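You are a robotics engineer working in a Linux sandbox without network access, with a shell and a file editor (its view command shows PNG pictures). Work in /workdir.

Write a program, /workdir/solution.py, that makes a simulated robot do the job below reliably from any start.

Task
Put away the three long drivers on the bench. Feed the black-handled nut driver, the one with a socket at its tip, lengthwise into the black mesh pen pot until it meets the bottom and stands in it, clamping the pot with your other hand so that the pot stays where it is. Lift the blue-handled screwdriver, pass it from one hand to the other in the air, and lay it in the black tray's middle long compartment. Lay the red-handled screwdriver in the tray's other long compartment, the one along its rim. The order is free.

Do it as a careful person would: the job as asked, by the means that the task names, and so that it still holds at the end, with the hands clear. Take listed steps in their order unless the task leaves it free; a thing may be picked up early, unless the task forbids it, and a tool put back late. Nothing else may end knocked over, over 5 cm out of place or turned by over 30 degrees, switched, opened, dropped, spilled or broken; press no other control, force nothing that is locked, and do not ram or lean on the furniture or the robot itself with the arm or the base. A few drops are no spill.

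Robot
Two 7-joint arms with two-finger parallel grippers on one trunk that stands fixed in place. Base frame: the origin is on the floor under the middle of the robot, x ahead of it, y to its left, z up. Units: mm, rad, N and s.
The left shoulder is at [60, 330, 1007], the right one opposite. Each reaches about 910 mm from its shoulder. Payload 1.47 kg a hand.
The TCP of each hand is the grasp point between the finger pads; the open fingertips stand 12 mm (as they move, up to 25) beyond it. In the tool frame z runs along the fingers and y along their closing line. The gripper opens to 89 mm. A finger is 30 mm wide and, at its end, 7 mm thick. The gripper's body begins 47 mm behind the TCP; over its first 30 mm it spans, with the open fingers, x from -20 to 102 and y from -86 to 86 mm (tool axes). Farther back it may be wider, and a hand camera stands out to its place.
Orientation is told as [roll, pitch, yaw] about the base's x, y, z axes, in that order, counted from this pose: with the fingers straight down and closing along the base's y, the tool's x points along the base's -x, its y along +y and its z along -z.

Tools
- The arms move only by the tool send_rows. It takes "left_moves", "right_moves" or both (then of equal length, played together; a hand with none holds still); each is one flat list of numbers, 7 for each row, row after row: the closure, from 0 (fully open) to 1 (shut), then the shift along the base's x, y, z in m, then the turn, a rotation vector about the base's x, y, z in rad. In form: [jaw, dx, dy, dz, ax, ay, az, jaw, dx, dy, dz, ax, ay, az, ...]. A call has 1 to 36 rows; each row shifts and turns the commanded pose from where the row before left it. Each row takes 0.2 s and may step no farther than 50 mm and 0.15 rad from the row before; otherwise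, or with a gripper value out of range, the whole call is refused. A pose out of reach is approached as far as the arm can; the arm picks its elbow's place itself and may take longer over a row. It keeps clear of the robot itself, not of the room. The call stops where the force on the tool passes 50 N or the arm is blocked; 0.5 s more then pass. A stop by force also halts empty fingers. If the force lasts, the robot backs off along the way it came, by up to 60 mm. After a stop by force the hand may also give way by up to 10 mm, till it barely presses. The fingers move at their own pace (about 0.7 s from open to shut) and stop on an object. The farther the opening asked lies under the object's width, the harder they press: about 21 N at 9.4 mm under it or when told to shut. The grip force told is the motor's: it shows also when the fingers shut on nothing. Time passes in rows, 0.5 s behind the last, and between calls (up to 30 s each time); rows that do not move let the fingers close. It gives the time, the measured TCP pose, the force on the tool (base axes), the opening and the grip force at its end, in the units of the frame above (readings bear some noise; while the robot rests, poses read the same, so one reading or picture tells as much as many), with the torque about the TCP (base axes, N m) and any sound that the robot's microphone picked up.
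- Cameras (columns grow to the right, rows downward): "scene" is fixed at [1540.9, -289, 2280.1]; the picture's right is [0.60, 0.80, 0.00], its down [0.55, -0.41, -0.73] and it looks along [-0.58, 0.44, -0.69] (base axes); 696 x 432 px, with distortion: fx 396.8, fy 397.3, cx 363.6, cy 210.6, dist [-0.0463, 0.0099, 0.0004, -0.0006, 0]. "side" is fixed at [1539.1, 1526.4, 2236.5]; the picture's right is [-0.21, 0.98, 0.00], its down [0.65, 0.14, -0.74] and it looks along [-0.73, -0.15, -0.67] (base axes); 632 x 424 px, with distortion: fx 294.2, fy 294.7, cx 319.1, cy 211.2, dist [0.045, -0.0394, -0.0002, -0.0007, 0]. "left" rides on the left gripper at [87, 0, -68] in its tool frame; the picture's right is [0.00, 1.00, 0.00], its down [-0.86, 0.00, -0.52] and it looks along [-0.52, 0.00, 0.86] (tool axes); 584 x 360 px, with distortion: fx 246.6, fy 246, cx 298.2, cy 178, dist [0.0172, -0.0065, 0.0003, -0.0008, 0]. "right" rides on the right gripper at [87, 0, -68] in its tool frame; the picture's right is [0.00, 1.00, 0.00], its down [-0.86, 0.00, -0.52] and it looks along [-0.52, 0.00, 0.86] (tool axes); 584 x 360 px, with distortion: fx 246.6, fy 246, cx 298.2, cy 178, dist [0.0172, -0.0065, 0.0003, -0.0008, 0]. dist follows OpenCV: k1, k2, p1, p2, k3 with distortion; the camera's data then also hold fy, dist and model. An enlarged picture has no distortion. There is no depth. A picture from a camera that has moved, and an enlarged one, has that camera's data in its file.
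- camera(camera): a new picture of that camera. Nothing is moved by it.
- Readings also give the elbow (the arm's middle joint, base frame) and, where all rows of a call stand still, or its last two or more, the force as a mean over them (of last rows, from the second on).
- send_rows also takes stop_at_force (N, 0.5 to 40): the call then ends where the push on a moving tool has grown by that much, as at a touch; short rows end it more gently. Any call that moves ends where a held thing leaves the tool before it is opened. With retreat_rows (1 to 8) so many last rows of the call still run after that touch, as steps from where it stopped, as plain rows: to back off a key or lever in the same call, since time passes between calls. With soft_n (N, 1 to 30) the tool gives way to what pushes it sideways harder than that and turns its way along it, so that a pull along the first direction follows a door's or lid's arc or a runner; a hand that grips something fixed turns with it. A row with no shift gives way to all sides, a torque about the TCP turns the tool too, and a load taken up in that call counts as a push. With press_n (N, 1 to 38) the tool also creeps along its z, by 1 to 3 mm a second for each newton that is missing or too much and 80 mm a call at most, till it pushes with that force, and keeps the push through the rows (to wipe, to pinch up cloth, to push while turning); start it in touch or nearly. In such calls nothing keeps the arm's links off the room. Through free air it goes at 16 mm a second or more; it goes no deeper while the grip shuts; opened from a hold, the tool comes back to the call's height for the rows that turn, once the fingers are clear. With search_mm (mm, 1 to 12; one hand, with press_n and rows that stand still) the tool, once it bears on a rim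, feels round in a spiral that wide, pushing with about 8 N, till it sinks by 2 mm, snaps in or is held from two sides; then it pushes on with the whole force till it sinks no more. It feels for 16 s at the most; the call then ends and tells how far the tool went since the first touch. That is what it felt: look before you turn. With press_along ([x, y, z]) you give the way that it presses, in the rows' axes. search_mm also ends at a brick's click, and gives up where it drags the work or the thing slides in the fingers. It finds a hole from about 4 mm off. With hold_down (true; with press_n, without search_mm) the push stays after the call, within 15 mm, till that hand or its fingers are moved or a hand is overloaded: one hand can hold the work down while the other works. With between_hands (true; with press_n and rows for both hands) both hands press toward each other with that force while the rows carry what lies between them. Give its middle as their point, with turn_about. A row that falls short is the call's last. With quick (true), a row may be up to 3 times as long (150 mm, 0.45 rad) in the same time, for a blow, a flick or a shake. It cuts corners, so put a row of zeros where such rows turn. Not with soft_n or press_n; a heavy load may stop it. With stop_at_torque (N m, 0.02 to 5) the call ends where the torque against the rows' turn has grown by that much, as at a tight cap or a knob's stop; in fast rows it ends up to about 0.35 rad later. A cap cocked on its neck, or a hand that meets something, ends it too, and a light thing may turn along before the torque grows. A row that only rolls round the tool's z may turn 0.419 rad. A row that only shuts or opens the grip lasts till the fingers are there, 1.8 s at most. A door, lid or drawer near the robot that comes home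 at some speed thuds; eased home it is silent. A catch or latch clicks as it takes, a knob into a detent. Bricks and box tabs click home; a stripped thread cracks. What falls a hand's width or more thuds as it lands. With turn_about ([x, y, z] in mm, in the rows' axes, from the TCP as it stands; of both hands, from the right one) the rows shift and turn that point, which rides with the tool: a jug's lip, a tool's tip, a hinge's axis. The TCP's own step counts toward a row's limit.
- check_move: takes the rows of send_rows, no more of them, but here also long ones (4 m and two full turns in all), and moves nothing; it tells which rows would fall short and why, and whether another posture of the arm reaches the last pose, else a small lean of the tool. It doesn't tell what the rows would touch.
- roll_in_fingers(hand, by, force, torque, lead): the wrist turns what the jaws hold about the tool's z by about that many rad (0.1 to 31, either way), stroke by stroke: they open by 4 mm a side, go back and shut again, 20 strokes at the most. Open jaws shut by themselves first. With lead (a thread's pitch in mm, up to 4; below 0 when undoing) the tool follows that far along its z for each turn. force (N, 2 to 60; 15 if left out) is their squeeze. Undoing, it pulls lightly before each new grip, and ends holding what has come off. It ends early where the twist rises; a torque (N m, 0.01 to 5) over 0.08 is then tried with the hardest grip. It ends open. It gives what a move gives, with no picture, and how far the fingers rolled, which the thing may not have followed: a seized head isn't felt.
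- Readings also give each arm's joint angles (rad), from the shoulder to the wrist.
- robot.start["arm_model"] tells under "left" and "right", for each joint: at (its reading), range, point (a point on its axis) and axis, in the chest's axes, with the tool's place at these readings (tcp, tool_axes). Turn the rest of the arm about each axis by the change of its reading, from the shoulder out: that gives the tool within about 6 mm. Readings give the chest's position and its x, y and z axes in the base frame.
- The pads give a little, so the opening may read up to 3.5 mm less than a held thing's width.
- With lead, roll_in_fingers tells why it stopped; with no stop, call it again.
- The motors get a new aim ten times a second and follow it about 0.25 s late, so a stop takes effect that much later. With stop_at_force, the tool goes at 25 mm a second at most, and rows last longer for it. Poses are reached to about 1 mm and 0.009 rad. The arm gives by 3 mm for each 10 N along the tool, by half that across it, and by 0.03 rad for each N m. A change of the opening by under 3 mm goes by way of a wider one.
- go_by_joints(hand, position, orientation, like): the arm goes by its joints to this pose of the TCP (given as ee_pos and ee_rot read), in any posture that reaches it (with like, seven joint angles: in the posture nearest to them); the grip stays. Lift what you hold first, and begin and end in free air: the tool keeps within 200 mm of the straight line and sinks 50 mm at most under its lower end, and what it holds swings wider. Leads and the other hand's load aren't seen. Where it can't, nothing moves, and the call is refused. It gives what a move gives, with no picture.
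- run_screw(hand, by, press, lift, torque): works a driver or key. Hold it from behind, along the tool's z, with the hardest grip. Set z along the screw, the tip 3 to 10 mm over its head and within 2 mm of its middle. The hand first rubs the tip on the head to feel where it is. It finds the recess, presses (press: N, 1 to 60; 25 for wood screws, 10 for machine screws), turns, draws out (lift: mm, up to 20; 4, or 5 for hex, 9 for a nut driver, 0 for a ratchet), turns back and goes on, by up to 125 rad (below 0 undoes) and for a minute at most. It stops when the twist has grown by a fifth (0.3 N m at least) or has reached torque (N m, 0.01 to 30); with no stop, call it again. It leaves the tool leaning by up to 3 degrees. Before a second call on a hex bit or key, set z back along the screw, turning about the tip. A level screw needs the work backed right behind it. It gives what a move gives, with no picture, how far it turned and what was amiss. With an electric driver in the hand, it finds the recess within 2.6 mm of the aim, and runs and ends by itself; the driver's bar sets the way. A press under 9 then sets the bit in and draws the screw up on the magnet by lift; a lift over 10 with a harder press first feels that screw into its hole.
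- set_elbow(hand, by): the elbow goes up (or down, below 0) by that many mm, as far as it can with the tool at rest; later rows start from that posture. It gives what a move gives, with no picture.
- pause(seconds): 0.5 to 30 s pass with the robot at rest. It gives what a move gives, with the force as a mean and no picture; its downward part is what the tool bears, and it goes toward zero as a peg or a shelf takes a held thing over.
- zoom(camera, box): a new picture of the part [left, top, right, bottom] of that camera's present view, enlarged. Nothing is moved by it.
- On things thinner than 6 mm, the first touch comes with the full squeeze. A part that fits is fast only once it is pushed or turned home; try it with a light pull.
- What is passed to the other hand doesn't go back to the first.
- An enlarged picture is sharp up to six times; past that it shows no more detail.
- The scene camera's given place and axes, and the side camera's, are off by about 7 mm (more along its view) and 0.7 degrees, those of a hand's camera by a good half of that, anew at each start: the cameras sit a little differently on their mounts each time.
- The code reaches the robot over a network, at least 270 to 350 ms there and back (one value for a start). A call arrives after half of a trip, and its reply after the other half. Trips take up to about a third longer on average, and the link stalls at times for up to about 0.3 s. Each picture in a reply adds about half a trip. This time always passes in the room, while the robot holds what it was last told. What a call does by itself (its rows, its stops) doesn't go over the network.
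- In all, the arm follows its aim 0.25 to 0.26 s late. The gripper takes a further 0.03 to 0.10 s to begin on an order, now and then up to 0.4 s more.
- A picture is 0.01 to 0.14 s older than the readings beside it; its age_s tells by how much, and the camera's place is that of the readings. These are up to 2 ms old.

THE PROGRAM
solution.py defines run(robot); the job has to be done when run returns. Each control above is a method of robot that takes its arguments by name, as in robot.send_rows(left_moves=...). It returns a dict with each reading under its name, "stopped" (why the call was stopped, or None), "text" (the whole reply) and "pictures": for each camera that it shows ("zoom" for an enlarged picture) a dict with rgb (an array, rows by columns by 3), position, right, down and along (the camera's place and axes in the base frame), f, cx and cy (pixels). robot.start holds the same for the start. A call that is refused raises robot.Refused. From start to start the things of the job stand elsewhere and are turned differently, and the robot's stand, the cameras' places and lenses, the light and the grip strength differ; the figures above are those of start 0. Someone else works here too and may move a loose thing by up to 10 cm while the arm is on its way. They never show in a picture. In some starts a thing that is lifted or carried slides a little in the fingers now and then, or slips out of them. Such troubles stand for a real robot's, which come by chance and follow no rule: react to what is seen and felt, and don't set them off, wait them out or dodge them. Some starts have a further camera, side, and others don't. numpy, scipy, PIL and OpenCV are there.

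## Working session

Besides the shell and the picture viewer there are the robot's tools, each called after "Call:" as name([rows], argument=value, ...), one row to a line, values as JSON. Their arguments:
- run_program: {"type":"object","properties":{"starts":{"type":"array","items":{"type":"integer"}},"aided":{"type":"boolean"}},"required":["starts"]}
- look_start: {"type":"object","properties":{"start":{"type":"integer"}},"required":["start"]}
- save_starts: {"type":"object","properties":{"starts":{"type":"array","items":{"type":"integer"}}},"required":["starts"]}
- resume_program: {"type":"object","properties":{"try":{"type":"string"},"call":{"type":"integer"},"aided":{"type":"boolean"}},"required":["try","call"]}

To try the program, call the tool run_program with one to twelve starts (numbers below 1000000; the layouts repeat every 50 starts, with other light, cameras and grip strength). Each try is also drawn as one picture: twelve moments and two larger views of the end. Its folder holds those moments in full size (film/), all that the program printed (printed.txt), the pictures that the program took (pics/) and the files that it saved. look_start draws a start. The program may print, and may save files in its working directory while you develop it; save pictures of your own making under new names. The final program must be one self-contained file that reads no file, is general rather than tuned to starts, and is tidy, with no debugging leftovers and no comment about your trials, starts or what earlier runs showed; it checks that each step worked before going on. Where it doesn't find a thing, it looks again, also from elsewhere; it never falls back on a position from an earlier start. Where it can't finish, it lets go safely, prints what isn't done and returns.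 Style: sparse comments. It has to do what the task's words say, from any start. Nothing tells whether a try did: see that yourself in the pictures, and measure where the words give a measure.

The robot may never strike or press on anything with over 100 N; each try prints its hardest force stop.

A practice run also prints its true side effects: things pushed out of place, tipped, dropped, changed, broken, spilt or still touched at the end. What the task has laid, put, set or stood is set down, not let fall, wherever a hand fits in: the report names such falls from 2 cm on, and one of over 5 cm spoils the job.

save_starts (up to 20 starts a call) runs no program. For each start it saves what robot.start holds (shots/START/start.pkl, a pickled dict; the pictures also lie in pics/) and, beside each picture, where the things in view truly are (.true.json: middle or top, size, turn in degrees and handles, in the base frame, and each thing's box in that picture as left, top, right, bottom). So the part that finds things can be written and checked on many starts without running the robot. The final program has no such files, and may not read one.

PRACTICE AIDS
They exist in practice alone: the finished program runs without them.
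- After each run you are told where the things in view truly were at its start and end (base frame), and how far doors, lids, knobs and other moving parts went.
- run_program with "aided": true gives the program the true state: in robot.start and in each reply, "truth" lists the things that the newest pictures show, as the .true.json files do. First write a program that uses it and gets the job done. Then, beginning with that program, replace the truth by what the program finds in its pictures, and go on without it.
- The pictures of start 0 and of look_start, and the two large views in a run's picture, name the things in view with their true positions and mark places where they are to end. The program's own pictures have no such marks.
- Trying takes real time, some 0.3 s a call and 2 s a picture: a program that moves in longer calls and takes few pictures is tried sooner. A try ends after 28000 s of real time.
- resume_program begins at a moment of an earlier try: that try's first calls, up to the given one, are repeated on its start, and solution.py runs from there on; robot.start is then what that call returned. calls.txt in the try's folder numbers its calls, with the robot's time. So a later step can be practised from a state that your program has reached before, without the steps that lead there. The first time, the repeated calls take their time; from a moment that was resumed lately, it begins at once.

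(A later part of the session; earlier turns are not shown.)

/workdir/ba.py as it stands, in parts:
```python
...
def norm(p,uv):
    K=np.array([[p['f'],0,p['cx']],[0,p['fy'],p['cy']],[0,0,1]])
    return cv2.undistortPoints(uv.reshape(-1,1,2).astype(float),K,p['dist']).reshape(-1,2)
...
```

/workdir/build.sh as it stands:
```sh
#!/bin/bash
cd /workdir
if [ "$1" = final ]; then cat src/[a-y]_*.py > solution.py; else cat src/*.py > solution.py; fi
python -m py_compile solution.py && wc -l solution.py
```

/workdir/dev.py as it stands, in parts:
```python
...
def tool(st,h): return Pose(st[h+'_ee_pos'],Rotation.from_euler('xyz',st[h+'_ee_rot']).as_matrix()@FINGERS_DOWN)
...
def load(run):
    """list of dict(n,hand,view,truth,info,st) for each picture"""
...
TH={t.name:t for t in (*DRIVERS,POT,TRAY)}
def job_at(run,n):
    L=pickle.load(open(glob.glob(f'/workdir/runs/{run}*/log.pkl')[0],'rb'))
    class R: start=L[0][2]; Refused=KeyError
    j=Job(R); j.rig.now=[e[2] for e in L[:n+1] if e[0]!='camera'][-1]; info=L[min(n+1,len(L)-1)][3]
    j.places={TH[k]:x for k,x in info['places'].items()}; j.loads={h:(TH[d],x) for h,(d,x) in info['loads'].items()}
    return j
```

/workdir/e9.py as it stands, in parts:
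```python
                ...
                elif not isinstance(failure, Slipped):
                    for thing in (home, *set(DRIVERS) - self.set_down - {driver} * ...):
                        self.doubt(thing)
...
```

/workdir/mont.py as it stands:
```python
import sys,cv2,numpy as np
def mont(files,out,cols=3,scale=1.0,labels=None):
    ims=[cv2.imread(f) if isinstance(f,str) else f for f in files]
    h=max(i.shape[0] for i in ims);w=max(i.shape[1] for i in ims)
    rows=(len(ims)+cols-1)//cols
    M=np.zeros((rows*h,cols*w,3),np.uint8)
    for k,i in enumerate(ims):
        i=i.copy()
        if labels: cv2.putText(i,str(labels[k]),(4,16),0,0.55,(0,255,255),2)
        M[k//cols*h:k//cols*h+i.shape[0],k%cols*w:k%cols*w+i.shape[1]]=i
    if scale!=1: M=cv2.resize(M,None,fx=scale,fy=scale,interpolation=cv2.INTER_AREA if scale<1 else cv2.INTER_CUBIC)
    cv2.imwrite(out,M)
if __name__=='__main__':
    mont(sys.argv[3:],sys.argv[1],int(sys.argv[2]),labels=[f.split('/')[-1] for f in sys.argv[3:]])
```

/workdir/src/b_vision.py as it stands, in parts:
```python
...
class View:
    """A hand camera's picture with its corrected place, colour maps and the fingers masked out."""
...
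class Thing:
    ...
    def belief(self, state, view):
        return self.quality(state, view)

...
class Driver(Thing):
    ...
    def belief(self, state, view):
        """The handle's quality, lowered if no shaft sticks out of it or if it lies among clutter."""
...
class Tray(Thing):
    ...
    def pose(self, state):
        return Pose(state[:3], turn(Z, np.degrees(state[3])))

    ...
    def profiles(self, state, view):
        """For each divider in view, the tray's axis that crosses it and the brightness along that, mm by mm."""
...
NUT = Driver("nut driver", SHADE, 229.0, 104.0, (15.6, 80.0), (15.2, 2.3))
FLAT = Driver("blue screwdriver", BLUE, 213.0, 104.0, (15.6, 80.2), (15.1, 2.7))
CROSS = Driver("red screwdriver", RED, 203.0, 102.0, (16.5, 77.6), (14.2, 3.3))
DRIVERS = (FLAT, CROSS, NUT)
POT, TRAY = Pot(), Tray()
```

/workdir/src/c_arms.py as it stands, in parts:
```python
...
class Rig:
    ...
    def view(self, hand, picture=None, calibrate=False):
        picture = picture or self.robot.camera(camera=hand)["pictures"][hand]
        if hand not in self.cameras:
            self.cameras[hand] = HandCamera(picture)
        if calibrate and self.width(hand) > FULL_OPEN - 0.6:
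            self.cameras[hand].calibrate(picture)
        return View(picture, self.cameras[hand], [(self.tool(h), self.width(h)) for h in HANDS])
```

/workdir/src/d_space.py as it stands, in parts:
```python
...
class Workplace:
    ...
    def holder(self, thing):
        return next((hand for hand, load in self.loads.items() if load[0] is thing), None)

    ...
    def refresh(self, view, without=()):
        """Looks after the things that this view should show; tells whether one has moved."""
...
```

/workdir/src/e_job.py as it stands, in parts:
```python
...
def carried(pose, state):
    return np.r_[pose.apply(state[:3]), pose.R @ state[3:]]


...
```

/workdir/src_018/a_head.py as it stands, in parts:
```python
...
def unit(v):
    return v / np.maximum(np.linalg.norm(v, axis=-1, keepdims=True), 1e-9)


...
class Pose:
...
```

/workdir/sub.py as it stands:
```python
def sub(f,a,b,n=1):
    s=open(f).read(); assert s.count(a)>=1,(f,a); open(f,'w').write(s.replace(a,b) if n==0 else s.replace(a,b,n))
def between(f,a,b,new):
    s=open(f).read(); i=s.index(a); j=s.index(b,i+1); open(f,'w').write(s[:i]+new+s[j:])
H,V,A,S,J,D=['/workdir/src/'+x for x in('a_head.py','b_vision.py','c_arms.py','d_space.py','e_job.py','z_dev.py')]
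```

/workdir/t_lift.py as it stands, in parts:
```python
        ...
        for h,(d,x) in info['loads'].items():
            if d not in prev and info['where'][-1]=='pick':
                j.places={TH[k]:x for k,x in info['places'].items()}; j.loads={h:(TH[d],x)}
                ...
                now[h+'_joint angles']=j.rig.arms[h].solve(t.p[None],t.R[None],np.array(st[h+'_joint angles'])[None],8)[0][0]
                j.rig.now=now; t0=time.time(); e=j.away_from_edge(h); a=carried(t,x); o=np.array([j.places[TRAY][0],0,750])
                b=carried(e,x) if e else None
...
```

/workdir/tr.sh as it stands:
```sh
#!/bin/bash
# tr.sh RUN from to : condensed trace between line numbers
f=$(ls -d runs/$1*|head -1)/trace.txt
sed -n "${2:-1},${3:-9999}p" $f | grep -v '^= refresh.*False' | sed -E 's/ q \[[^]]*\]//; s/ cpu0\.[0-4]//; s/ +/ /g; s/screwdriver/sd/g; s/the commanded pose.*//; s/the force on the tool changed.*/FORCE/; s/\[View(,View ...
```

```bash
cd /workdir; python - <<'EOF'
s=open('e9.py').read()
s=s.replace("for thing in (home, *set(DRIVERS) - self.set_down - {driver} * ...):","for thing in [home] if self.holder(driver) else set(DRIVERS) - self.set_down:")
s+='''
sub(S,"    def identify(self, thing, views, ways=1):",\'\'\'    def mistaken(self, thing, state, view):
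        """Whether what looks like the nut driver is the dark grip of another driver."""
        sight = unit(state[:3] - view.eye)
        return thing is NUT and any(np.linalg.norm(np.cross(self.places[other][:3] - view.eye, sight)) < 20
                                    and other.belief(self.places[other], view) > 0.3
                                    for other in self.places.keys() & {FLAT, CROSS})

    def identify(self, thing, views, ways=1):\'\'\')
sub(S,"""                if belief < 0.3:
                    continue""","""                if belief < 0.3 or self.mistaken(thing, state, view):
                    continue""")
sub(S,"            if other_belief > belief + 0.1:","            if other_belief > belief + 0.1 and not self.mistaken(thing, other, views[-1]):")
'''
open('e9.py','w').write(s)
EOF
python e9.py && ./build.sh && sed -i 's/e=j.away_from_edge(h)/e=j.away_from_edge(h,t.p[2]+80)/' t_lift.py && sed -i "s/info\['where'\]\[-1\]=='pick'/'pick' in info['where']/" t_lift.py && python t_lift.py 019 018| grep -v None; python - <<'EOF'
from dev import *
p=[p for p in load('019_start32') if p['n']==21][0]
j=job_at('019_start32',20); j.places={TH[k]:x for k,x in p['info']['places'].items()}
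print(j.refresh(p['view'],[CROSS]),j.places[NUT])
EOF
```

```text
1648 solution.py
018_start11 red  r [-57 -51  65] [-0.  1.] -> ([0, -111, 65], [-1.0, 0.0]) 0.0
018_start11 blue l [-112  287   66] [-0.  1.] -> ([0, 287, 66], [1.0, -0.0]) 0.0
018_start13 red  r [-113  -37   63] [-0. -1.] -> ([0, -37, 63], [-1.0, -0.0]) 0.0
018_start13 blue l [-71 260  64] [1.  0.3] -> ([0, 260, 64], [1.0, 0.0]) 0.0
018_start14 red  r [-111   61   63] [ 0.1 -1. ] -> ([0, 61, 63], [-1.0, 0.0]) 0.0
018_start14 blue l [-54 233  64] [0.2 1. ] -> ([0, 233, 64], [-1.0, 0.0]) 0.0
018_start15 red  r [-112  218   63] [ 0.1 -1. ] -> ([0, 218, 63], [-1.0, -0.0]) 0.0
018_start16 red  r [-102   12   64] [0.2 1. ] -> ([0, 72, 64], [0.2, 1.0]) 0.1
018_start16 blue l [-75 418  64] [0.9 0.5] -> ([0, 418, 64], [-1.0, 0.0]) 0.0
018_start16 nut  l [-59  36  64] [0. 1.] -> ([0, 96, 64], [1.0, 0.0]) 0.0
018_start17 red  r [-107   -9   64] [0.3 0.9] -> ([0, 51, 64], [-1.0, 0.0]) 0.0
018_start18 red  r [-70   0  63] [0. 1.] -> ([0, 0, 63], [-1.0, -0.0]) 0.0
018_start19 red  r [-102  183   65] [ 0.2 -1. ] -> ([0, 183, 65], [-1.0, 0.0]) 0.0
018_start19 blue l [-61 398  64] [ 1.  -0.1] -> ([0, 398, 64], [1.0, 0.0]) 0.0
018_start20 red  r [-68 146  64] [-0.3 -1. ] -> ([0, 146, 64], [-1.0, -0.0]) 0.0
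018_start20 blue l [-51 373  65] [1.  0.1] -> ([0, 373, 65], [1.0, -0.0]) 0.0
018_start20 blue l [-34 329  65] [1.  0.3] -> ([0, 329, 65], [1.0, 0.3]) 0.0
018_start21 red  r [-58  15  65] [0.1 1. ] -> ([0, 15, 65], [-1.0, -0.0]) 0.0
018_start21 blue l [-41 283  65] [-0. -1.] -> ([0, 283, 65], [-1.0, -0.0]) 0.0
018_start22 red  r [-77 229  64] [-0.4 -0.9] -> ([0, 229, 64], [-1.0, -0.0]) 0.0
018_start23 blue l [-31 375  65] [ 0.3 -0.9] -> ([0, 375, 65], [-1.0, 0.0]) 0.0
019_start24 red  r [-112   -8   65] [-0.1 -1. ] -> ([0, -8, 65], [-1.0, 0.0]) 0.0
019_start24 blue l [-18 375  65] [-0.8 -0.6] -> ([0, 375, 65], [-1.0, -0.0]) 0.0
019_start25 red  r [-99  24  65] [-0.1  1. ] -> ([-50, 84, 65], [-0.1, 1.0]) 0.1
019_start25 blue l [-23 230  65] [-0.1  1. ] -> ([0, 230, 65], [-1.0, 0.0]) 0.0
019_start25 blue r [ -85 -321   69] [ 1. -0.] -> ([0, -321, 69], [1.0, 0.0]) 0.0
019_start25 blue r [ -48 -321   70] [1. 0.] -> ([0, -321, 70], [1.0, -0.0]) 0.0
019_start26 red  r [-106   58   64] [ 0.2 -1. ] -> ([0, 58, 64], [-1.0, -0.0]) 0.0
019_start26 blue l [-44 497  65] [ 0.3 -1. ] -> ([0, 497, 65], [-1.0, -0.0]) 0.0
019_start27 red  r [-56  19  64] [ 1. -0.] -> ([0, 19, 64], [1.0, 0.0]) 0.0
019_start29 red  r [-107  190   62] [0.4 0.9] -> ([0, 190, 62], [1.0, -0.0]) 0.0
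019_start29 blue l [-43 233  64] [-0.  1.] -> ([0, 173, 64], [-1.0, -0.0]) 0.1
019_start29 blue r [-36 234  63] [-0.  1.] -> ([0, 234, 63], [-1.0, 0.0]) 0.0
019_start29 blue r [-43 238  63] [0. 1.] -> ([0, 238, 63], [-1.0, 0.0]) 0.0
019_start29 blue r [-52 134  63] [-0.7  0.7] -> ([0, 134, 63], [-1.0, 0.0]) 0.0
False [630.6  157.16 765.04   0.01   1.    -0.04]Traceback (most recent call last):
  File "/workdir/t_lift.py", line 14, in <module>
    j.rig.now=now; t0=time.time(); e=j.away_from_edge(h,t.p[2]+80); a=carried(t,x); o=np.array([j.places[TRAY][0],0,750])
                                                                                                ~~~~~~~~^^^^^^
KeyError: <dev.Tray object at 0x7fca9e0342f0>
```

Call:
run_program(starts=[36,37,38,39,40,41,42,43,44,45,46,47], aided=true)

```text
start 36: the program ran to its end; ended at 275 s after 121 calls; force stops 0; side effects: none; picture: runs/020_start36/film.png
truly, at the start (base frame, mm): pen pot middle [442.0, -53.0, 799.0], turned -154.0 degrees; nut driver middle [530.0, 270.0, 765.0], turned 90.0 degrees; instrument stand middle [24.0, 2220.0, 1025.0], turned 0.0 degrees; flat screwdriver middle [408.0, 377.0, 765.0], turned 130.0 degrees; tool tray top [450.0, -266.0, 754.0], turned 0.0 degrees; cross screwdriver middle [371.0, 163.0, 765.0], turned 119.0 degrees; tool tray top [450.0, -193.0, 754.0], turned 0.0 degrees; tool tray middle [450.0, -270.0, 767.0], turned 0.0 degrees; bolt middle [600.0, -190.0, 759.0], turned 96.0 degrees; wide capacitor middle [630.0, -240.0, 763.0], turned -10.0 degrees; bolt middle [615.0, -115.0, 759.0], turned 25.0 degrees; block battery middle [610.0, 125.0, 774.0], turned 30.0 degrees; tall capacitor middle [608.0, -60.0, 765.0], turned -90.0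 degrees; worn eraser middle [649.0, -300.0, 755.0], turned 40.0 degrees; spare rectifier board middle [650.0, -378.0, 770.0], turned 12.0 degrees; 10 ohm cement resistor middle [620.0, 10.0, 755.0], turned 65.0 degrees
truly, at the end (base frame, mm): pen pot middle [443.0, -52.0, 799.0], turned -154.0 degrees; nut driver middle [450.0, -14.0, 868.0], turned -107.0 degrees; instrument stand middle [24.0, 2220.0, 1025.0], turned 0.0 degrees; flat screwdriver middle [451.0, -270.0, 761.0], turned -179.0 degrees; tool tray top [450.0, -266.0, 754.0], turned 0.0 degrees; cross screwdriver middle [449.0, -192.0, 769.0], turned -179.0 degrees; tool tray top [450.0, -193.0, 754.0], turned 0.0 degrees; aa battery middle [611.0, 434.0, 757.0], turned 40.0 degrees; tool tray middle [450.0, -270.0, 767.0], turned 0.0 degrees; sponge middle [660.0, -480.0, 766.0]; spare rectifier board middle [650.0, -378.0, 770.0], turned 12.0 degrees; aa battery middle [671.0, 406.0, 757.0], turned -20.0 degrees; pliers middle [710.0, 497.0, 758.0], turned -8.0 degrees; black test prod middle [642.0, 350.0, 756.0], turned -5.0 degrees
truly, parts that move: green multimeter dial turns from -90 (shut) to 90 (open) degrees: -90 at the start, -90 to -90 on the way, -90 at the end
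Setback: the tray is not where it was.

start 37: the program ran to its end; ended at 259 s after 118 calls; force stops 0; side effects: none; picture: runs/020_start37/film.png
truly, at the start (base frame, mm): pen pot middle [484.0, -112.0, 799.0], turned -152.0 degrees; nut driver middle [562.0, 148.0, 765.0], turned -87.0 degrees; instrument stand middle [74.0, 2170.0, 1025.0], turned 0.0 degrees; flat screwdriver middle [496.0, 335.0, 765.0], turned -167.0 degrees; tool tray top [500.0, -316.0, 754.0], turned 0.0 degrees; cross screwdriver middle [421.0, 165.0, 765.0], turned -106.0 degrees; tool tray top [500.0, -243.0, 754.0], turned 0.0 degrees; block battery middle [660.0, 75.0, 774.0], turned 30.0 degrees; tool tray middle [500.0, -320.0, 767.0], turned 0.0 degrees
truly, at the end (base frame, mm): pen pot middle [484.0, -112.0, 799.0], turned -152.0 degrees; nut driver middle [488.0, -73.0, 867.0], turned -109.0 degrees; instrument stand middle [74.0, 2170.0, 1025.0], turned 0.0 degrees; flat screwdriver middle [502.0, -312.0, 767.0], turned 3.0 degrees; tool tray top [500.0, -316.0, 754.0], turned 0.0 degrees; cross screwdriver middle [499.0, -242.0, 769.0], turned -180.0 degrees; tool tray top [500.0, -243.0, 754.0], turned 0.0 degrees; tool tray middle [500.0, -320.0, 767.0], turned 0.0 degrees; aa battery middle [661.0, 384.0, 757.0], turned 40.0 degrees; spare rectifier board middle [700.0, -428.0, 770.0], turned 12.0 degrees; sponge middle [710.0, -530.0, 766.0]
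truly, parts that move: green multimeter dial turns from -90 (shut) to 90 (open) degrees: -90 at the start, -90 to -90 on the way, -90 at the end

start 38: the program ran to its end; ended at 251 s after 112 calls; force stops 0; side effects: none; picture: runs/020_start38/film.png
truly, at the start (base frame, mm): pen pot middle [519.0, 28.0, 799.0], turned -12.0 degrees; nut driver middle [530.0, 220.0, 765.0], turned 90.0 degrees; instrument stand middle [24.0, 2170.0, 1025.0], turned 0.0 degrees; flat screwdriver middle [378.0, 397.0, 765.0], turned 47.0 degrees; tool tray top [450.0, -316.0, 754.0], turned 0.0 degrees; cross screwdriver middle [449.0, -65.0, 765.0], turned 9.0 degrees; tool tray top [450.0, -243.0, 754.0], turned 0.0 degrees; tool tray middle [450.0, -320.0, 767.0], turned 0.0 degrees; tall capacitor middle [608.0, -110.0, 765.0], turned -90.0 degrees; bolt middle [615.0, -165.0, 759.0], turned 25.0 degrees; bolt middle [600.0, -240.0, 759.0], turned 96.0 degrees
truly, at the end (base frame, mm): pen pot middle [519.0, 28.0, 799.0], turned -12.0 degrees; nut driver middle [527.0, 67.0, 868.0], turned -123.0 degrees; instrument stand middle [24.0, 2170.0, 1025.0], turned 0.0 degrees; flat screwdriver middle [450.0, -319.0, 761.0], turned -180.0 degrees; tool tray top [450.0, -316.0, 754.0], turned 0.0 degrees; cross screwdriver middle [450.0, -242.0, 769.0], turned -179.0 degrees; tool tray top [450.0, -243.0, 754.0], turned 0.0 degrees; tool tray middle [450.0, -320.0, 767.0], turned 0.0 degrees; aa battery middle [611.0, 384.0, 757.0], turned 40.0 degrees; sponge middle [660.0, -530.0, 766.0]; spare rectifier board middle [650.0, -428.0, 770.0], turned 12.0 degrees; worn eraser middle [649.0, -350.0, 755.0], turned 40.0 degrees; pliers middle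 [710.0, 447.0, 758.0], turned -8.0 degrees; aa battery middle [671.0, 356.0, 757.0], turned -20.0 degrees; wide capacitor middle [630.0, -290.0, 763.0], turned -10.0 degrees
truly, parts that move: green multimeter dial turns from -90 (shut) to 90 (open) degrees: -90 at the start, -90 to -90 on the way, -90 at the end

start 39: the program ran to its end; ended at 274 s after 122 calls; force stops 0; side effects: none; picture: runs/020_start39/film.png
truly, at the start (base frame, mm): pen pot middle [536.0, -71.0, 799.0], turned 169.0 degrees; nut driver middle [530.0, 220.0, 765.0], turned 90.0 degrees; instrument stand middle [24.0, 2170.0, 1025.0], turned 0.0 degrees; flat screwdriver middle [350.0, 389.0, 765.0], turned -90.0 degrees; tool tray top [450.0, -316.0, 754.0], turned 0.0 degrees; cross screwdriver middle [387.0, 9.0, 765.0], turned -128.0 degrees; tool tray top [450.0, -243.0, 754.0], turned 0.0 degrees; block battery middle [610.0, 75.0, 774.0], turned 30.0 degrees; tool tray middle [450.0, -320.0, 767.0], turned 0.0 degrees; red test prod middle [642.0, 129.0, 756.0], turned 9.0 degrees; 10 ohm cement resistor middle [620.0, -40.0, 755.0], turned 65.0 degrees
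truly, at the end (base frame, mm): pen pot middle [535.0, -71.0, 799.0], turned 169.0 degrees; nut driver middle [535.0, -33.0, 868.0], turned -90.0 degrees; instrument stand middle [24.0, 2170.0, 1025.0], turned 0.0 degrees; flat screwdriver middle [449.0, -317.0, 761.0], turned 180.0 degrees; tool tray top [450.0, -316.0, 754.0], turned 0.0 degrees; cross screwdriver middle [450.0, -242.0, 769.0], turned -179.0 degrees; tool tray top [450.0, -243.0, 754.0], turned 0.0 degrees; tool tray middle [450.0, -320.0, 767.0], turned 0.0 degrees; aa battery middle [611.0, 384.0, 757.0], turned 40.0 degrees; sponge middle [660.0, -530.0, 766.0]; spare rectifier board middle [650.0, -428.0, 770.0], turned 12.0 degrees; worn eraser middle [649.0, -350.0, 755.0], turned 40.0 degrees; pliers middle [710.0, 447.0, 758.0], turned -8.0 degrees; aa battery middle [671.0, 356.0, 757.0], turned -20.0 degrees; wide capacitor middle [630.0, -290.0, 763.0], turned -10.0 degrees
truly, parts that move: green multimeter dial turns from -90 (shut) to 90 (open) degrees: -90 at the start, -90 to -90 on the way, -90 at the end; top bench drawer slides from 0 (shut) to 360 (open) mm: 0 at the start, 0 to 0 on the way, 0 at the end
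Setback: the tray is not where it was.

start 40: the program ran to its end; ended at 242 s after 112 calls; force stops 0; side effects: none; picture: runs/020_start40/film.png
truly, at the start (base frame, mm): pen pot middle [606.0, 59.0, 799.0], turned -92.0 degrees; nut driver middle [630.0, 270.0, 765.0], turned 90.0 degrees; instrument stand middle [124.0, 2220.0, 1025.0], turned 0.0 degrees; flat screwdriver middle [523.0, 383.0, 765.0], turned -117.0 degrees; tool tray top [550.0, -266.0, 754.0], turned 0.0 degrees; cross screwdriver middle [499.0, 33.0, 765.0], turned 111.0 degrees; tool tray top [550.0, -193.0, 754.0], turned 0.0 degrees; block battery middle [710.0, 125.0, 774.0], turned 30.0 degrees; tool tray middle [550.0, -270.0, 767.0], turned 0.0 degrees; red test prod middle [742.0, 179.0, 756.0], turned 9.0 degrees
truly, at the end (base frame, mm): pen pot middle [604.0, 60.0, 799.0], turned -91.0 degrees; nut driver middle [599.0, 98.0, 868.0], turned -82.0 degrees; instrument stand middle [124.0, 2220.0, 1025.0], turned 0.0 degrees; flat screwdriver middle [550.0, -269.0, 761.0], turned 0.0 degrees; tool tray top [550.0, -267.0, 754.0], turned 0.0 degrees; cross screwdriver middle [550.0, -196.0, 769.0], turned -180.0 degrees; tool tray top [550.0, -194.0, 754.0], turned 0.0 degrees; tool tray middle [550.0, -271.0, 767.0], turned 0.0 degrees
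truly, parts that move: green multimeter dial turns from -90 (shut) to 90 (open) degrees: -90 at the start, -90 to -90 on the way, -90 at the end

start 41: the program ran to its end; ended at 281 s after 123 calls; force stops 0; side effects: none; picture: runs/020_start41/film.png
truly, at the start (base frame, mm): pen pot middle [507.0, -131.0, 799.0], turned -148.0 degrees; nut driver middle [457.0, 173.0, 765.0], turned -98.0 degrees; instrument stand middle [24.0, 2170.0, 1025.0], turned 0.0 degrees; flat screwdriver middle [395.0, 402.0, 765.0], turned 33.0 degrees; tool tray top [450.0, -316.0, 754.0], turned 0.0 degrees; cross screwdriver middle [380.0, 100.0, 765.0], turned 90.0 degrees; tool tray top [450.0, -243.0, 754.0], turned 0.0 degrees; tool tray middle [450.0, -320.0, 767.0], turned 0.0 degrees; bolt middle [600.0, -240.0, 759.0], turned 96.0 degrees; wide capacitor middle [630.0, -290.0, 763.0], turned -10.0 degrees; block battery middle [610.0, 75.0, 774.0], turned 30.0 degrees; worn eraser middle [649.0, -350.0, 755.0], turned 40.0 degrees; spare rectifier board middle [650.0, -428.0, 770.0], turned 12.0 degrees; bolt middle [615.0, -165.0, 759.0], turned 25.0 degrees; tall capacitor middle [608.0, -110.0, 765.0], turned -90.0 degrees; red test prod middle [642.0, 129.0, 756.0], turned 9.0 degrees
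truly, at the end (base frame, mm): pen pot middle [506.0, -130.0, 799.0], turned -148.0 degrees; nut driver middle [506.0, -92.0, 868.0], turned -88.0 degrees; instrument stand middle [24.0, 2170.0, 1025.0], turned 0.0 degrees; flat screwdriver middle [452.0, -320.0, 761.0], turned -177.0 degrees; tool tray top [450.0, -316.0, 754.0], turned 0.0 degrees; cross screwdriver middle [450.0, -242.0, 769.0], turned -180.0 degrees; tool tray top [450.0, -243.0, 754.0], turned 0.0 degrees; tool tray middle [450.0, -320.0, 767.0], turned 0.0 degrees; aa battery middle [611.0, 384.0, 757.0], turned 40.0 degrees; sponge middle [660.0, -530.0, 766.0]; spare rectifier board middle [650.0, -428.0, 770.0], turned 12.0 degrees; worn eraser middle [649.0, -350.0, 755.0], turned 40.0 degrees; pliers middle [710.0, 447.0, 758.0], turned -8.0 degrees; aa battery middle [671.0, 356.0, 757.0], turned -20.0 degrees; wide capacitor middle [630.0, -290.0, 763.0], turned -10.0 degrees
truly, parts that move: green multimeter dial turns from -90 (shut) to 90 (open) degrees: -90 at the start, -90 to -90 on the way, -90 at the end

start 42: the program ran to its end; ended at 246 s after 116 calls; force stops 0; side effects: none; picture: runs/020_start42/film.png
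truly, at the start (base frame, mm): pen pot middle [536.0, -18.0, 799.0], turned -73.0 degrees; nut driver middle [580.0, 270.0, 765.0], turned 90.0 degrees; instrument stand middle [74.0, 2220.0, 1025.0], turned 0.0 degrees; flat screwdriver middle [511.0, 358.0, 765.0], turned -97.0 degrees; tool tray top [500.0, -266.0, 754.0], turned 0.0 degrees; cross screwdriver middle [421.0, 111.0, 765.0], turned -79.0 degrees; tool tray top [500.0, -193.0, 754.0], turned 0.0 degrees; tool tray middle [500.0, -270.0, 767.0], turned 0.0 degrees
truly, at the end (base frame, mm): pen pot middle [536.0, -18.0, 799.0], turned -73.0 degrees; nut driver middle [537.0, 21.0, 868.0], turned -93.0 degrees; instrument stand middle [74.0, 2220.0, 1025.0], turned 0.0 degrees; flat screwdriver middle [497.0, -264.0, 761.0], turned 1.0 degrees; tool tray top [500.0, -267.0, 754.0], turned 0.0 degrees; cross screwdriver middle [497.0, -190.0, 769.0], turned 180.0 degrees; tool tray top [500.0, -194.0, 754.0], turned 0.0 degrees; tool tray middle [500.0, -271.0, 767.0], turned 0.0 degrees; aa battery middle [661.0, 434.0, 757.0], turned 40.0 degrees; sponge middle [710.0, -480.0, 766.0]; spare rectifier board middle [700.0, -378.0, 770.0], turned 12.0 degrees
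truly, parts that move: green multimeter dial turns from -90 (shut) to 90 (open) degrees: -90 at the start, -90 to -90 on the way, -90 at the end
Setback: the tray is not where it was.

start 43: the program ran to its end; ended at 255 s after 121 calls; force stops 0; side effects: none; picture: runs/020_start43/film.png
truly, at the start (base frame, mm): pen pot middle [426.0, -116.0, 799.0], turned -35.0 degrees; nut driver middle [580.0, 170.0, 765.0], turned 90.0 degrees; instrument stand middle [74.0, 2120.0, 1025.0], turned 0.0 degrees; flat screwdriver middle [486.0, 367.0, 765.0], turned 19.0 degrees; tool tray top [500.0, -366.0, 754.0], turned 0.0 degrees; cross screwdriver middle [442.0, 102.0, 765.0], turned 128.0 degrees; tool tray top [500.0, -293.0, 754.0], turned 0.0 degrees; block battery middle [660.0, 25.0, 774.0], turned 30.0 degrees
truly, at the end (base frame, mm): pen pot middle [425.0, -116.0, 799.0], turned -35.0 degrees; nut driver middle [433.0, -78.0, 868.0], turned -108.0 degrees; instrument stand middle [74.0, 2120.0, 1025.0], turned 0.0 degrees; flat screwdriver middle [498.0, -368.0, 761.0], turned -2.0 degrees; tool tray top [500.0, -366.0, 754.0], turned 0.0 degrees; cross screwdriver middle [497.0, -293.0, 769.0], turned -180.0 degrees; tool tray top [500.0, -293.0, 754.0], turned 0.0 degrees; tool tray middle [500.0, -370.0, 767.0], turned 0.0 degrees; spare rectifier board middle [700.0, -478.0, 770.0], turned 12.0 degrees; sponge middle [710.0, -580.0, 766.0]; aa battery middle [661.0, 334.0, 757.0], turned 40.0 degrees; worn eraser middle [699.0, -400.0, 755.0], turned 40.0 degrees
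truly, parts that move: green multimeter dial turns from -90 (shut) to 90 (open) degrees: -90 at the start, -90 to -90 on the way, -90 at the end

start 44: the program ran to its end; ended at 416 s after 186 calls; force stops 0; side effects: none; picture: runs/020_start44/film.png
truly, at the start (base frame, mm): pen pot middle [518.0, -171.0, 799.0], turned -12.0 degrees; nut driver middle [580.0, 170.0, 765.0], turned 90.0 degrees; instrument stand middle [74.0, 2120.0, 1025.0], turned 0.0 degrees; flat screwdriver middle [432.0, 235.0, 765.0], turned 88.0 degrees; tool tray top [500.0, -366.0, 754.0], turned 0.0 degrees; cross screwdriver middle [409.0, -41.0, 765.0], turned -100.0 degrees; tool tray top [500.0, -293.0, 754.0], turned 0.0 degrees; tool tray middle [500.0, -370.0, 767.0], turned 0.0 degrees; bolt middle [650.0, -290.0, 759.0], turned 96.0 degrees; bolt middle [665.0, -215.0, 759.0], turned 25.0 degrees; tall capacitor middle [658.0, -160.0, 765.0], turned -90.0 degrees; wide capacitor middle [680.0, -340.0, 763.0], turned -10.0 degrees
truly, at the end (base frame, mm): pen pot middle [521.0, -170.0, 799.0], turned -14.0 degrees; nut driver middle [516.0, -132.0, 866.0], turned -72.0 degrees; instrument stand middle [74.0, 2120.0, 1025.0], turned 0.0 degrees; flat screwdriver middle [499.0, -365.0, 761.0], turned 0.0 degrees; tool tray top [500.0, -366.0, 754.0], turned 0.0 degrees; cross screwdriver middle [500.0, -291.0, 769.0], turned -180.0 degrees; tool tray top [500.0, -293.0, 754.0], turned 0.0 degrees; tool tray middle [500.0, -369.0, 767.0], turned 0.0 degrees; spare rectifier board middle [700.0, -478.0, 770.0], turned 12.0 degrees; sponge middle [710.0, -580.0, 766.0]; aa battery middle [661.0, 334.0, 757.0], turned 40.0 degrees;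 worn eraser middle [699.0, -400.0, 755.0], turned 40.0 degrees
truly, parts that move: green multimeter dial turns from -90 (shut) to 90 (open) degrees: -90 at the start, -90 to -90 on the way, -90 at the end
Setback: the red screwdriver has slipped out of the right hand.
Setback: the red screwdriver has slipped out of the right hand.
Setback: the red screwdriver has slipped out of the right hand.
Setback: the nut driver is not in its place.

start 45: the program ran to its end; ended at 260 s after 120 calls; force stops 0; side effects: none; picture: runs/020_start45/film.png
truly, at the start (base frame, mm): pen pot middle [563.0, -188.0, 799.0], turned 88.0 degrees; nut driver middle [585.0, 119.0, 765.0], turned 94.0 degrees; instrument stand middle [74.0, 2120.0, 1025.0], turned 0.0 degrees; flat screwdriver middle [479.0, 115.0, 765.0], turned 83.0 degrees; tool tray top [500.0, -366.0, 754.0], turned 0.0 degrees; cross screwdriver middle [469.0, -127.0, 765.0], turned -78.0 degrees; tool tray top [500.0, -293.0, 754.0], turned 0.0 degrees; tool tray middle [500.0, -370.0, 767.0], turned 0.0 degrees
truly, at the end (base frame, mm): pen pot middle [564.0, -188.0, 799.0], turned 88.0 degrees; nut driver middle [565.0, -148.0, 867.0], turned -119.0 degrees; instrument stand middle [74.0, 2120.0, 1025.0], turned 0.0 degrees; flat screwdriver middle [498.0, -363.0, 761.0], turned -1.0 degrees; tool tray top [500.0, -364.0, 754.0], turned 0.0 degrees; cross screwdriver middle [499.0, -287.0, 769.0], turned 179.0 degrees; tool tray top [500.0, -291.0, 754.0], turned 0.0 degrees; tool tray middle [499.0, -368.0, 767.0], turned 0.0 degrees; spare rectifier board middle [700.0, -478.0, 770.0], turned 12.0 degrees; sponge middle [710.0, -580.0, 766.0]; aa battery middle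 [661.0, 334.0, 757.0], turned 40.0 degrees; worn eraser middle [699.0, -400.0, 755.0], turned 40.0 degrees
truly, parts that move: green multimeter dial turns from -90 (shut) to 90 (open) degrees: -90 at the start, -90 to -90 on the way, -90 at the end

start 46: the program ran to its end; ended at 288 s after 127 calls; force stops 0; side effects: none; picture: runs/020_start46/film.png
truly, at the start (base frame, mm): pen pot middle [466.0, -38.0, 799.0], turned 71.0 degrees; nut driver middle [530.0, 270.0, 765.0], turned 90.0 degrees; instrument stand middle [24.0, 2220.0, 1025.0], turned 0.0 degrees; flat screwdriver middle [394.0, 306.0, 765.0], turned 179.0 degrees; tool tray top [450.0, -266.0, 754.0], turned 0.0 degrees; cross screwdriver middle [357.0, 171.0, 765.0], turned -114.0 degrees; tool tray top [450.0, -193.0, 754.0], turned 0.0 degrees; block battery middle [610.0, 125.0, 774.0], turned 30.0 degrees; red test prod middle [642.0, 179.0, 756.0], turned 9.0 degrees; 10 ohm cement resistor middle [620.0, 10.0, 755.0], turned 65.0 degrees; insulating tape middle [675.0, 75.0, 759.0], turned 0.0 degrees; tall capacitor middle [608.0, -60.0, 765.0], turned -90.0 degrees; 47 ohm cement resistor middle [675.0, -15.0, 755.0], turned 100.0 degrees; green multimeter dial middle [725.0, 278.0, 787.0], turned to -90.0 degrees (shut -90.0, open 90.0); black test prod middle [642.0, 350.0, 756.0], turned -5.0 degrees; tool tray middle [450.0, -270.0, 767.0], turned 0.0 degrees
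truly, at the end (base frame, mm): pen pot middle [465.0, -38.0, 799.0], turned 71.0 degrees; nut driver middle [479.0, -1.0, 868.0], turned -133.0 degrees; instrument stand middle [24.0, 2220.0, 1025.0], turned 0.0 degrees; flat screwdriver middle [453.0, -272.0, 761.0], turned -178.0 degrees; tool tray top [450.0, -267.0, 754.0], turned 0.0 degrees; cross screwdriver middle [452.0, -189.0, 766.0], turned 177.0 degrees; tool tray top [450.0, -194.0, 754.0], turned 0.0 degrees; aa battery middle [611.0, 434.0, 757.0], turned 40.0 degrees; tool tray middle [450.0, -271.0, 767.0], turned 0.0 degrees; sponge middle [660.0, -480.0, 766.0]; spare rectifier board middle [650.0, -378.0, 770.0], turned 12.0 degrees; aa battery middle [671.0, 406.0, 757.0], turned -20.0 degrees; pliers middle [710.0, 497.0, 758.0], turned -8.0 degrees; black test prod middle [642.0, 350.0, 756.0], turned -5.0 degrees
truly, parts that move: green multimeter dial turns from -90 (shut) to 90 (open) degrees: -90 at the start, -90 to -90 on the way, -90 at the end
Setback: the tray is not where it was.

start 47: the program ran to its end; ended at 232 s after 111 calls; force stops 0; side effects: none; picture: runs/020_start47/film.png
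truly, at the start (base frame, mm): pen pot middle [495.0, -37.0, 799.0], turned -24.0 degrees; nut driver middle [515.0, 237.0, 765.0], turned 88.0 degrees; instrument stand middle [24.0, 2220.0, 1025.0], turned 0.0 degrees; flat screwdriver middle [448.0, 474.0, 765.0], turned -11.0 degrees; tool tray top [450.0, -266.0, 754.0], turned 0.0 degrees; cross screwdriver middle [369.0, -23.0, 765.0], turned 114.0 degrees; tool tray top [450.0, -193.0, 754.0], turned 0.0 degrees; block battery middle [610.0, 125.0, 774.0], turned 30.0 degrees; red test prod middle [642.0, 179.0, 756.0], turned 9.0 degrees; 10 ohm cement resistor middle [620.0, 10.0, 755.0], turned 65.0 degrees; insulating tape middle [675.0, 75.0, 759.0], turned 0.0 degrees; tool tray middle [450.0, -270.0, 767.0], turned 0.0 degrees; tall capacitor middle [608.0, -60.0, 765.0], turned -90.0 degrees; green multimeter dial middle [725.0, 278.0, 787.0], turned to -90.0 degrees (shut -90.0, open 90.0); black test prod middle [642.0, 350.0, 756.0], turned -5.0 degrees; 47 ohm cement resistor middle [675.0, -15.0, 755.0], turned 100.0 degrees
truly, at the end (base frame, mm): pen pot middle [495.0, -37.0, 799.0], turned -24.0 degrees; nut driver middle [496.0, 3.0, 867.0], turned -101.0 degrees; instrument stand middle [24.0, 2220.0, 1025.0], turned 0.0 degrees; flat screwdriver middle [451.0, -264.0, 761.0], turned 180.0 degrees; tool tray top [450.0, -266.0, 754.0], turned 0.0 degrees; cross screwdriver middle [449.0, -192.0, 769.0], turned -179.0 degrees; tool tray top [450.0, -193.0, 754.0], turned 0.0 degrees; aa battery middle [611.0, 434.0, 757.0], turned 40.0 degrees; tool tray middle [450.0, -270.0, 767.0], turned 0.0 degrees; sponge middle [660.0, -480.0, 766.0]; spare rectifier board middle [650.0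, -378.0, 770.0], turned 12.0 degrees; aa battery middle [671.0, 406.0, 757.0], turned -20.0 degrees; pliers middle [710.0, 497.0, 758.0], turned -8.0 degrees; black test prod middle [642.0, 350.0, 756.0], turned -5.0 degrees
truly, parts that move: green multimeter dial turns from -90 (shut) to 90 (open) degrees: -90 at the start, -90 to -90 on the way, -90 at the end
```

```bash
cd /workdir; n=$(grep -n '^> stand' runs/020_start44/trace.txt | head -1 | cut -d: -f1); ./tr.sh 020_start44 $n 999 150 | head -100 | tail -78
```

```text
= follow(pen pot,) -> 2.18 [ 518.47 -171.33 751.22]
 119 send right t251 [ 517.4 -239.6 851.2] w 33.3 88.9 F [0.7, 0.1, -0.6] g 0.1 
 120 camera right
= follow(pen pot,) -> 0.83 [ 518.48 -171.85 751.86]
 121 send right t255 [ 519.7 -177.2 835.2] w 33.3 88.9 F [0.4, 1.0, 0.5] g 0.1 
 122 send right t257 [ 519.7 -177.2 835.4] w 33.3 77.9 F [-0.4, 0.1, 1.3] g 28.1 
> feed(left)
 123 go_b left t259 [ 491. 18.4 1014.6] w 33.3 77.9 F [0.5, 0.7, -1.6] g 28.2 
 124 go_b left t261 [ 518.7 -9. 1077.9] w 33.3 77.9 F [0.9, -0.7, -0.8] g 27.2 
 125 camera left
= check_load(left,) -> 4.10 [21.35 -0. 11.35 1. -0. -0.03]
 126 send left t265 [ 518.5 -149.9 1079.5] w 33.3 77.9 F [0.2, -0.1, -0.6] g 28.1 
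 127 camera left
= check_load(left,) -> 0.48 [20.98 0. 11.24 1. -0. -0.03]
 128 send left t268 [ 517.7 -148.6 1064.6] w 33.3 77.9 F [0.1, 0.2, -1.9] g 27.8 
 129 send left t275 [ 518.9 -151.8 950.2] w 32.9 77.9 F [0.4, 0.0, 0.7] g 28.1 stopped in row 31 (left hand): FORCE
 130 send left t279 [ 517.7 -114.8 947.9] w 32.9 77.9 F [0.3, -0.3, -1.0] g 27.4 
 131 send left t281 [ 517.5 -114.9 947.9] w 68.6 77.9 F [-0.2, 0.1, 0.2] g 0.0 
 132 send left t284 [517.7 26. 977.7] w 68.6 77.9 F [0.0, 0.1, -0.1] g 0.0 
 133 send right t286 [ 519.7 -177.3 835.4] w 68.6 88.6 F [-0.5, 0.1, -1.0] g 0.0 
 134 send right t289 [ 520. -274.4 861.2] w 68.6 88.6 F [0.2, -0.7, 0.6] g 0.2 
 135 go_b left t292 [ 379.8 519.7 1048.1] w 68.6 88.6 F [1.0, 0.2, -0.1] g 0.0 
> inspect(pen pot,nut driver)
 136 send right t294 [ 520. -274.3 861.1] w 68.6 88.6 F [0.4, 0.5, -0.2] g 0.1 
 137 go_b right t300 [ 486.9 -220.6 1073.7] w 68.6 88.6 F [0.0, -0.3, -0.1] g 0.0 
 138 camera right
= follow(pen pot,) -> 3.23 [ 521. -170.56 750.31]
= follow(nut driver,,0.30) -> 15.43 [ 531.34 -124.86 931.7 -0.06 -0.16 -0.98]
= in_place(nut driver) -> True 
= in_place(red sd) -> True 
> inspect(tray,red sd)
 139 send right t303 [ 486.9 -220.4 1073.6] w 68.6 88.6 F [-0.5, -0.2, 0.4] g 0.0 
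 140 go_b right t307 [ 438.9 -368.8 1115.6] w 68.6 88.6 F [-0.1, -0.1, -0.8] g 0.1 
 141 camera right
= follow(tray,) -> 0.60 [ 500.68 -368.89 749.51 -0. ]
= follow(red sd,,0.30) -> 0.65 [ 550.77 -289. 767.05 -1. 0. -0.06]
= in_place(red sd) -> True 
= in_place(blue sd) -> True 
> inspect(tray,blue sd)
 142 send right t309 [ 439. -368.6 1115.7] w 68.6 88.6 F [-0.3, -0.1, 0.4] g 0.1 
 143 camera right
= follow(tray,) -> 0.04 [ 500.65 -368.87 749.5 -0. ]
= follow(blue sd,,0.30) -> 0.57 [ 444.75 -363.29 767.93 1. 0. -0.05]
= in_place(blue sd) -> True 
= in_place(nut driver) -> True 
> inspect(pen pot,nut driver)
 144 send right t312 [ 439. -368.6 1115.7] w 68.6 88.6 F [1.1, -0.2, -0.2] g 0.0 
 145 go_b right t316 [ 489. -219.1 1072.4] w 68.6 88.6 F [0.3, -0.3, 0.5] g 0.1 
 146 camera right
= follow(pen pot,) -> 0.30 [ 520.7 -170.62 750.29]
= follow(nut driver,,0.30) -> 17.00 [ 529.15 -126.88 943.87 -0.18 -0.35 -0.92]
= in_place(nut driver) -> False 
> withdraw()
= in_place(nut driver) -> False 
> stand()
> pick(nut driver,{'left': 0, 'right': 3},{33.0: 0, 55.0: 1, 89.0: 3, 124.0: 8})
= plan_pick(nut driver,{'left': 0, 'right': 3},{33.0: 0, 55.0: 1, 89.0: 3, 124.0: 8}) -> [left,[33.00,1,0,[ 0.87 0.47 -0.15],62.57],[ 1.32 0.65 0.04 1
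 147 go_b right t321 [ 380.1 -520.3 1049.2] w 68.6 88.6 F [1.4, 0.3, -0.4] g 0.0 
 148 go_b left t323 [ 541.2 265. 1100.3] w 68.6 88.6 F [0.7, 0.1, -0.9] g 0.0 
 149 go_b left t326 [ 411.3 -179.1 1008.6] w 68.6 88.6 F [0.4, -0.5, -0.5] g 0.0 
 150 send left t329 [ 409.8 -179.3 1008.5] w 62.7 88.6 F [-0.7, -0.4, -0.2] g 0.1 
 151 camera left
= follow(nut driver,) -> 20.91 [ 534.06 -120.61 926.82 -0.09 -0.2 -0.98]
= plan_pick(nut driver,{'left': 0, 'right': 3},{33.0: 0, 55.0: 1, 89.0: 3, 124.0: 8}) -> [left,[33.00,1,0,[1. 0. 0.],62.57],[ 1.15 0.32 0.2 2.2 -1.75 
 152 go_b left t332 [ 393. -113.9 957.7] w 62.7 88.6 F [0.4, -0.1, -0.1] g 0.0 
 153 send left t334 [ 393. -114. 957.8] w 62.7 88.6 F [0.2, -0.7, -0.8] g 0.0 
 154 camera left
= follow(nut driver,) -> 8.58 [ 542.62 -121.09 927.03 -0.09 -0.2 -0.98]
 155 send left t337 [ 481.4 -116.3 951.6] w 62.7 88.6 F [0.1, 0.3, 0.4] g 0.1 
 156 camera left
= follow(nut driver,) -> 4.06 [ 538.57 -121.18 927.14 -0.1 -0.2 -0.98]
 157 send left t341 [ 527.7 -117. 946.3] w 62.7 88.6 F [-0.2, 0.5, 0.8] g 0.0 
 158 send left t343 [ 527.5 -117.1 946.4] w 29.2 88.6 F [0.6, 0.1, 0.3] g 28.3 
 159 send left t345 [ 526.9 -116.6 996.2] w 29.2 88.6 F [-0.5, -0.4, -1.6] g 27.8 
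 160 send left t348 [ 526.9 -117. 1077.5] w 29.2 88.6 F [1.0, 0.2, -1.7] g 27.9 
 161 camera left
= check_load(left,) -> 5.16 [19.18 -0. 8.55 1. 0. 0.01]
 162 go_b left t351 [ 601.2 221.4 1030.8] w 29.2 88.6 F [0.3, 0.3, -1.3] g 28.0 
```

```bash
cd /workdir; cat > t_ridge.py <<'EOF'
from dev import *
import os
out=[]
for f in sorted(sum([glob.glob(f'/workdir/runs/{r}*/log.pkl') for r in sys.argv[1:]],[])):
    run=os.path.basename(os.path.dirname(f))
    for p in load(run+'/'[:0]):
        if p['info'].get('where',[''])[-1]=='lay' and 'tray' in p['info']['places'] and TRAY in p['truth']:
            v=p['view']; t=tool(p['st'],p['hand']); (d,x),=p['info']['loads'].values()
            v.rgb=v.rgb.astype(np.uint8); 
            out.append(dict(run=run,n=p['n'],light=v.light.astype(np.float16),clear=v.clear.astype(np.uint8),shade=v.edges[...,0].astype(np.float16),pose=(v.pose.p,v.pose.R),K=v.K,state=p['info']['places']['tray'],true=p['truth'][TRAY],d=d,held=carried(t,x),z=t.p[2]))
pickle.dump(out,open('ridges.pkl','wb')); print(len(out))
EOF
python t_ridge.py 018 019 020; cat > t_ridge2.py <<'EOF'
from dev import *
R=pickle.load(open('ridges.pkl','rb'))
for r in R:
    v=View.__new__(View); v.pose=Pose(*r['pose']); v.eye=v.pose.p; v.K=r['K']; v.light=r['light'].astype(np.float32); v.clear=r['clear'].astype(np.float32); r['v']=v
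def ridges(st,v):
    out=np.zeros((2,23))
    for axis,profile in TRAY.profiles(st,v): out[axis]+=np.maximum(profile[4:-4]-np.maximum(profile[:-8],profile[8:]),0)
    return out
if __name__=='__main__':
  for r in R:
    g=ridges(r['state'],r['v'])
    if g.max(1).min()<0.15: print(r['run'],r['n'],r['d'][:4],round(r['z']),g.max(1),g.argmax(1)-11,(r['true']-r['state']),r['held'][3:4].round(),(r['v'].eye-r['true'][:3]).round())
EOF
python t_ridge2.py
```

```text
155
019_start29 68 blue 907 [0.23 0.02] [-1  4] [-2.49  1.55  2.25 -0.  ] [-1.] [-10.  13. 216.]
019_start29 76 blue 908 [0.18 0.02] [0 4] [-0.81  0.93  1.4  -0.01] [-1.] [-12.  14. 216.]
019_start29 102 blue 911 [0.57 0.08] [ -2 -11] [-0.78  0.8   1.38 -0.01] [-1.] [115.   3. 209.]
019_start29 110 blue 909 [0.37 0.08] [ 1 -9] [-0.1   3.51  2.98  0.02] [-1.] [114.  -3. 208.]
019_start29 165 blue 910 [0.76 0.1 ] [-1 -1] [-0.58  0.56  1.38 -0.01] [-1.] [101.   2. 227.]
019_start29 225 blue 909 [0.34 0.09] [-4 11] [-2.84  1.71  3.13 -0.  ] [-1.] [117.   1. 207.]
019_start29 233 blue 910 [0.52 0.07] [-1 10] [-0.35  0.43  1.4  -0.01] [-1.] [115.   3. 209.]
019_start29 258 blue 908 [0.49 0.09] [ 1 -1] [0.03 3.08 2.85 0.02] [-1.] [101.  -0. 225.]
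019_start29 266 blue 909 [0.56 0.13] [-1 -2] [-0.19  0.61  1.34 -0.01] [-1.] [101.   3. 227.]
020_start36 61 blue 914 [0.5  0.09] [-1  2] [-0.62 -1.3  -0.71 -0.  ] [-1.] [-13.  13. 220.]
020_start36 68 blue 913 [0.44 0.08] [2 3] [ 2.26 -0.31 -0.07 -0.  ] [-1.] [-16.  12. 219.]
020_start38 58 blue 913 [0.31 0.09] [0 0] [ 0.37  0.34 -0.82 -0.  ] [-1.] [-16.  12. 219.]
020_start39 61 blue 911 [0.61 0.09] [-2  0] [-0.74 -1.21 -0.43 -0.  ] [-1.] [102.   8. 236.]
020_start39 69 blue 911 [0.79 0.08] [ 0 -6] [ 0.79  0.29 -0.17 -0.  ] [-1.] [100.   6. 237.]
020_start42 56 blue 910 [0.34 0.08] [-1  1] [-0.59 -0.55  1.33 -0.  ] [1.] [ 17.  10. 219.]
020_start42 63 blue 911 [0.41 0.07] [1 1] [ 1.19 -0.59  1.   -0.  ] [1.] [ 14.  10. 219.]
020_start46 67 blue 914 [0.3  0.06] [1 3] [-0.07  0.17 -0.   -0.  ] [-1.] [-19.  14. 223.]
020_start46 74 blue 914 [0.31 0.08] [0 4] [-0.4   0.76  0.13 -0.  ] [-1.] [-19.  13. 223.]
020_start47 58 blue 911 [0.41 0.11] [0 3] [-0.6  -1.68 -0.26 -0.  ] [-1.] [-15.  14. 227.]
```

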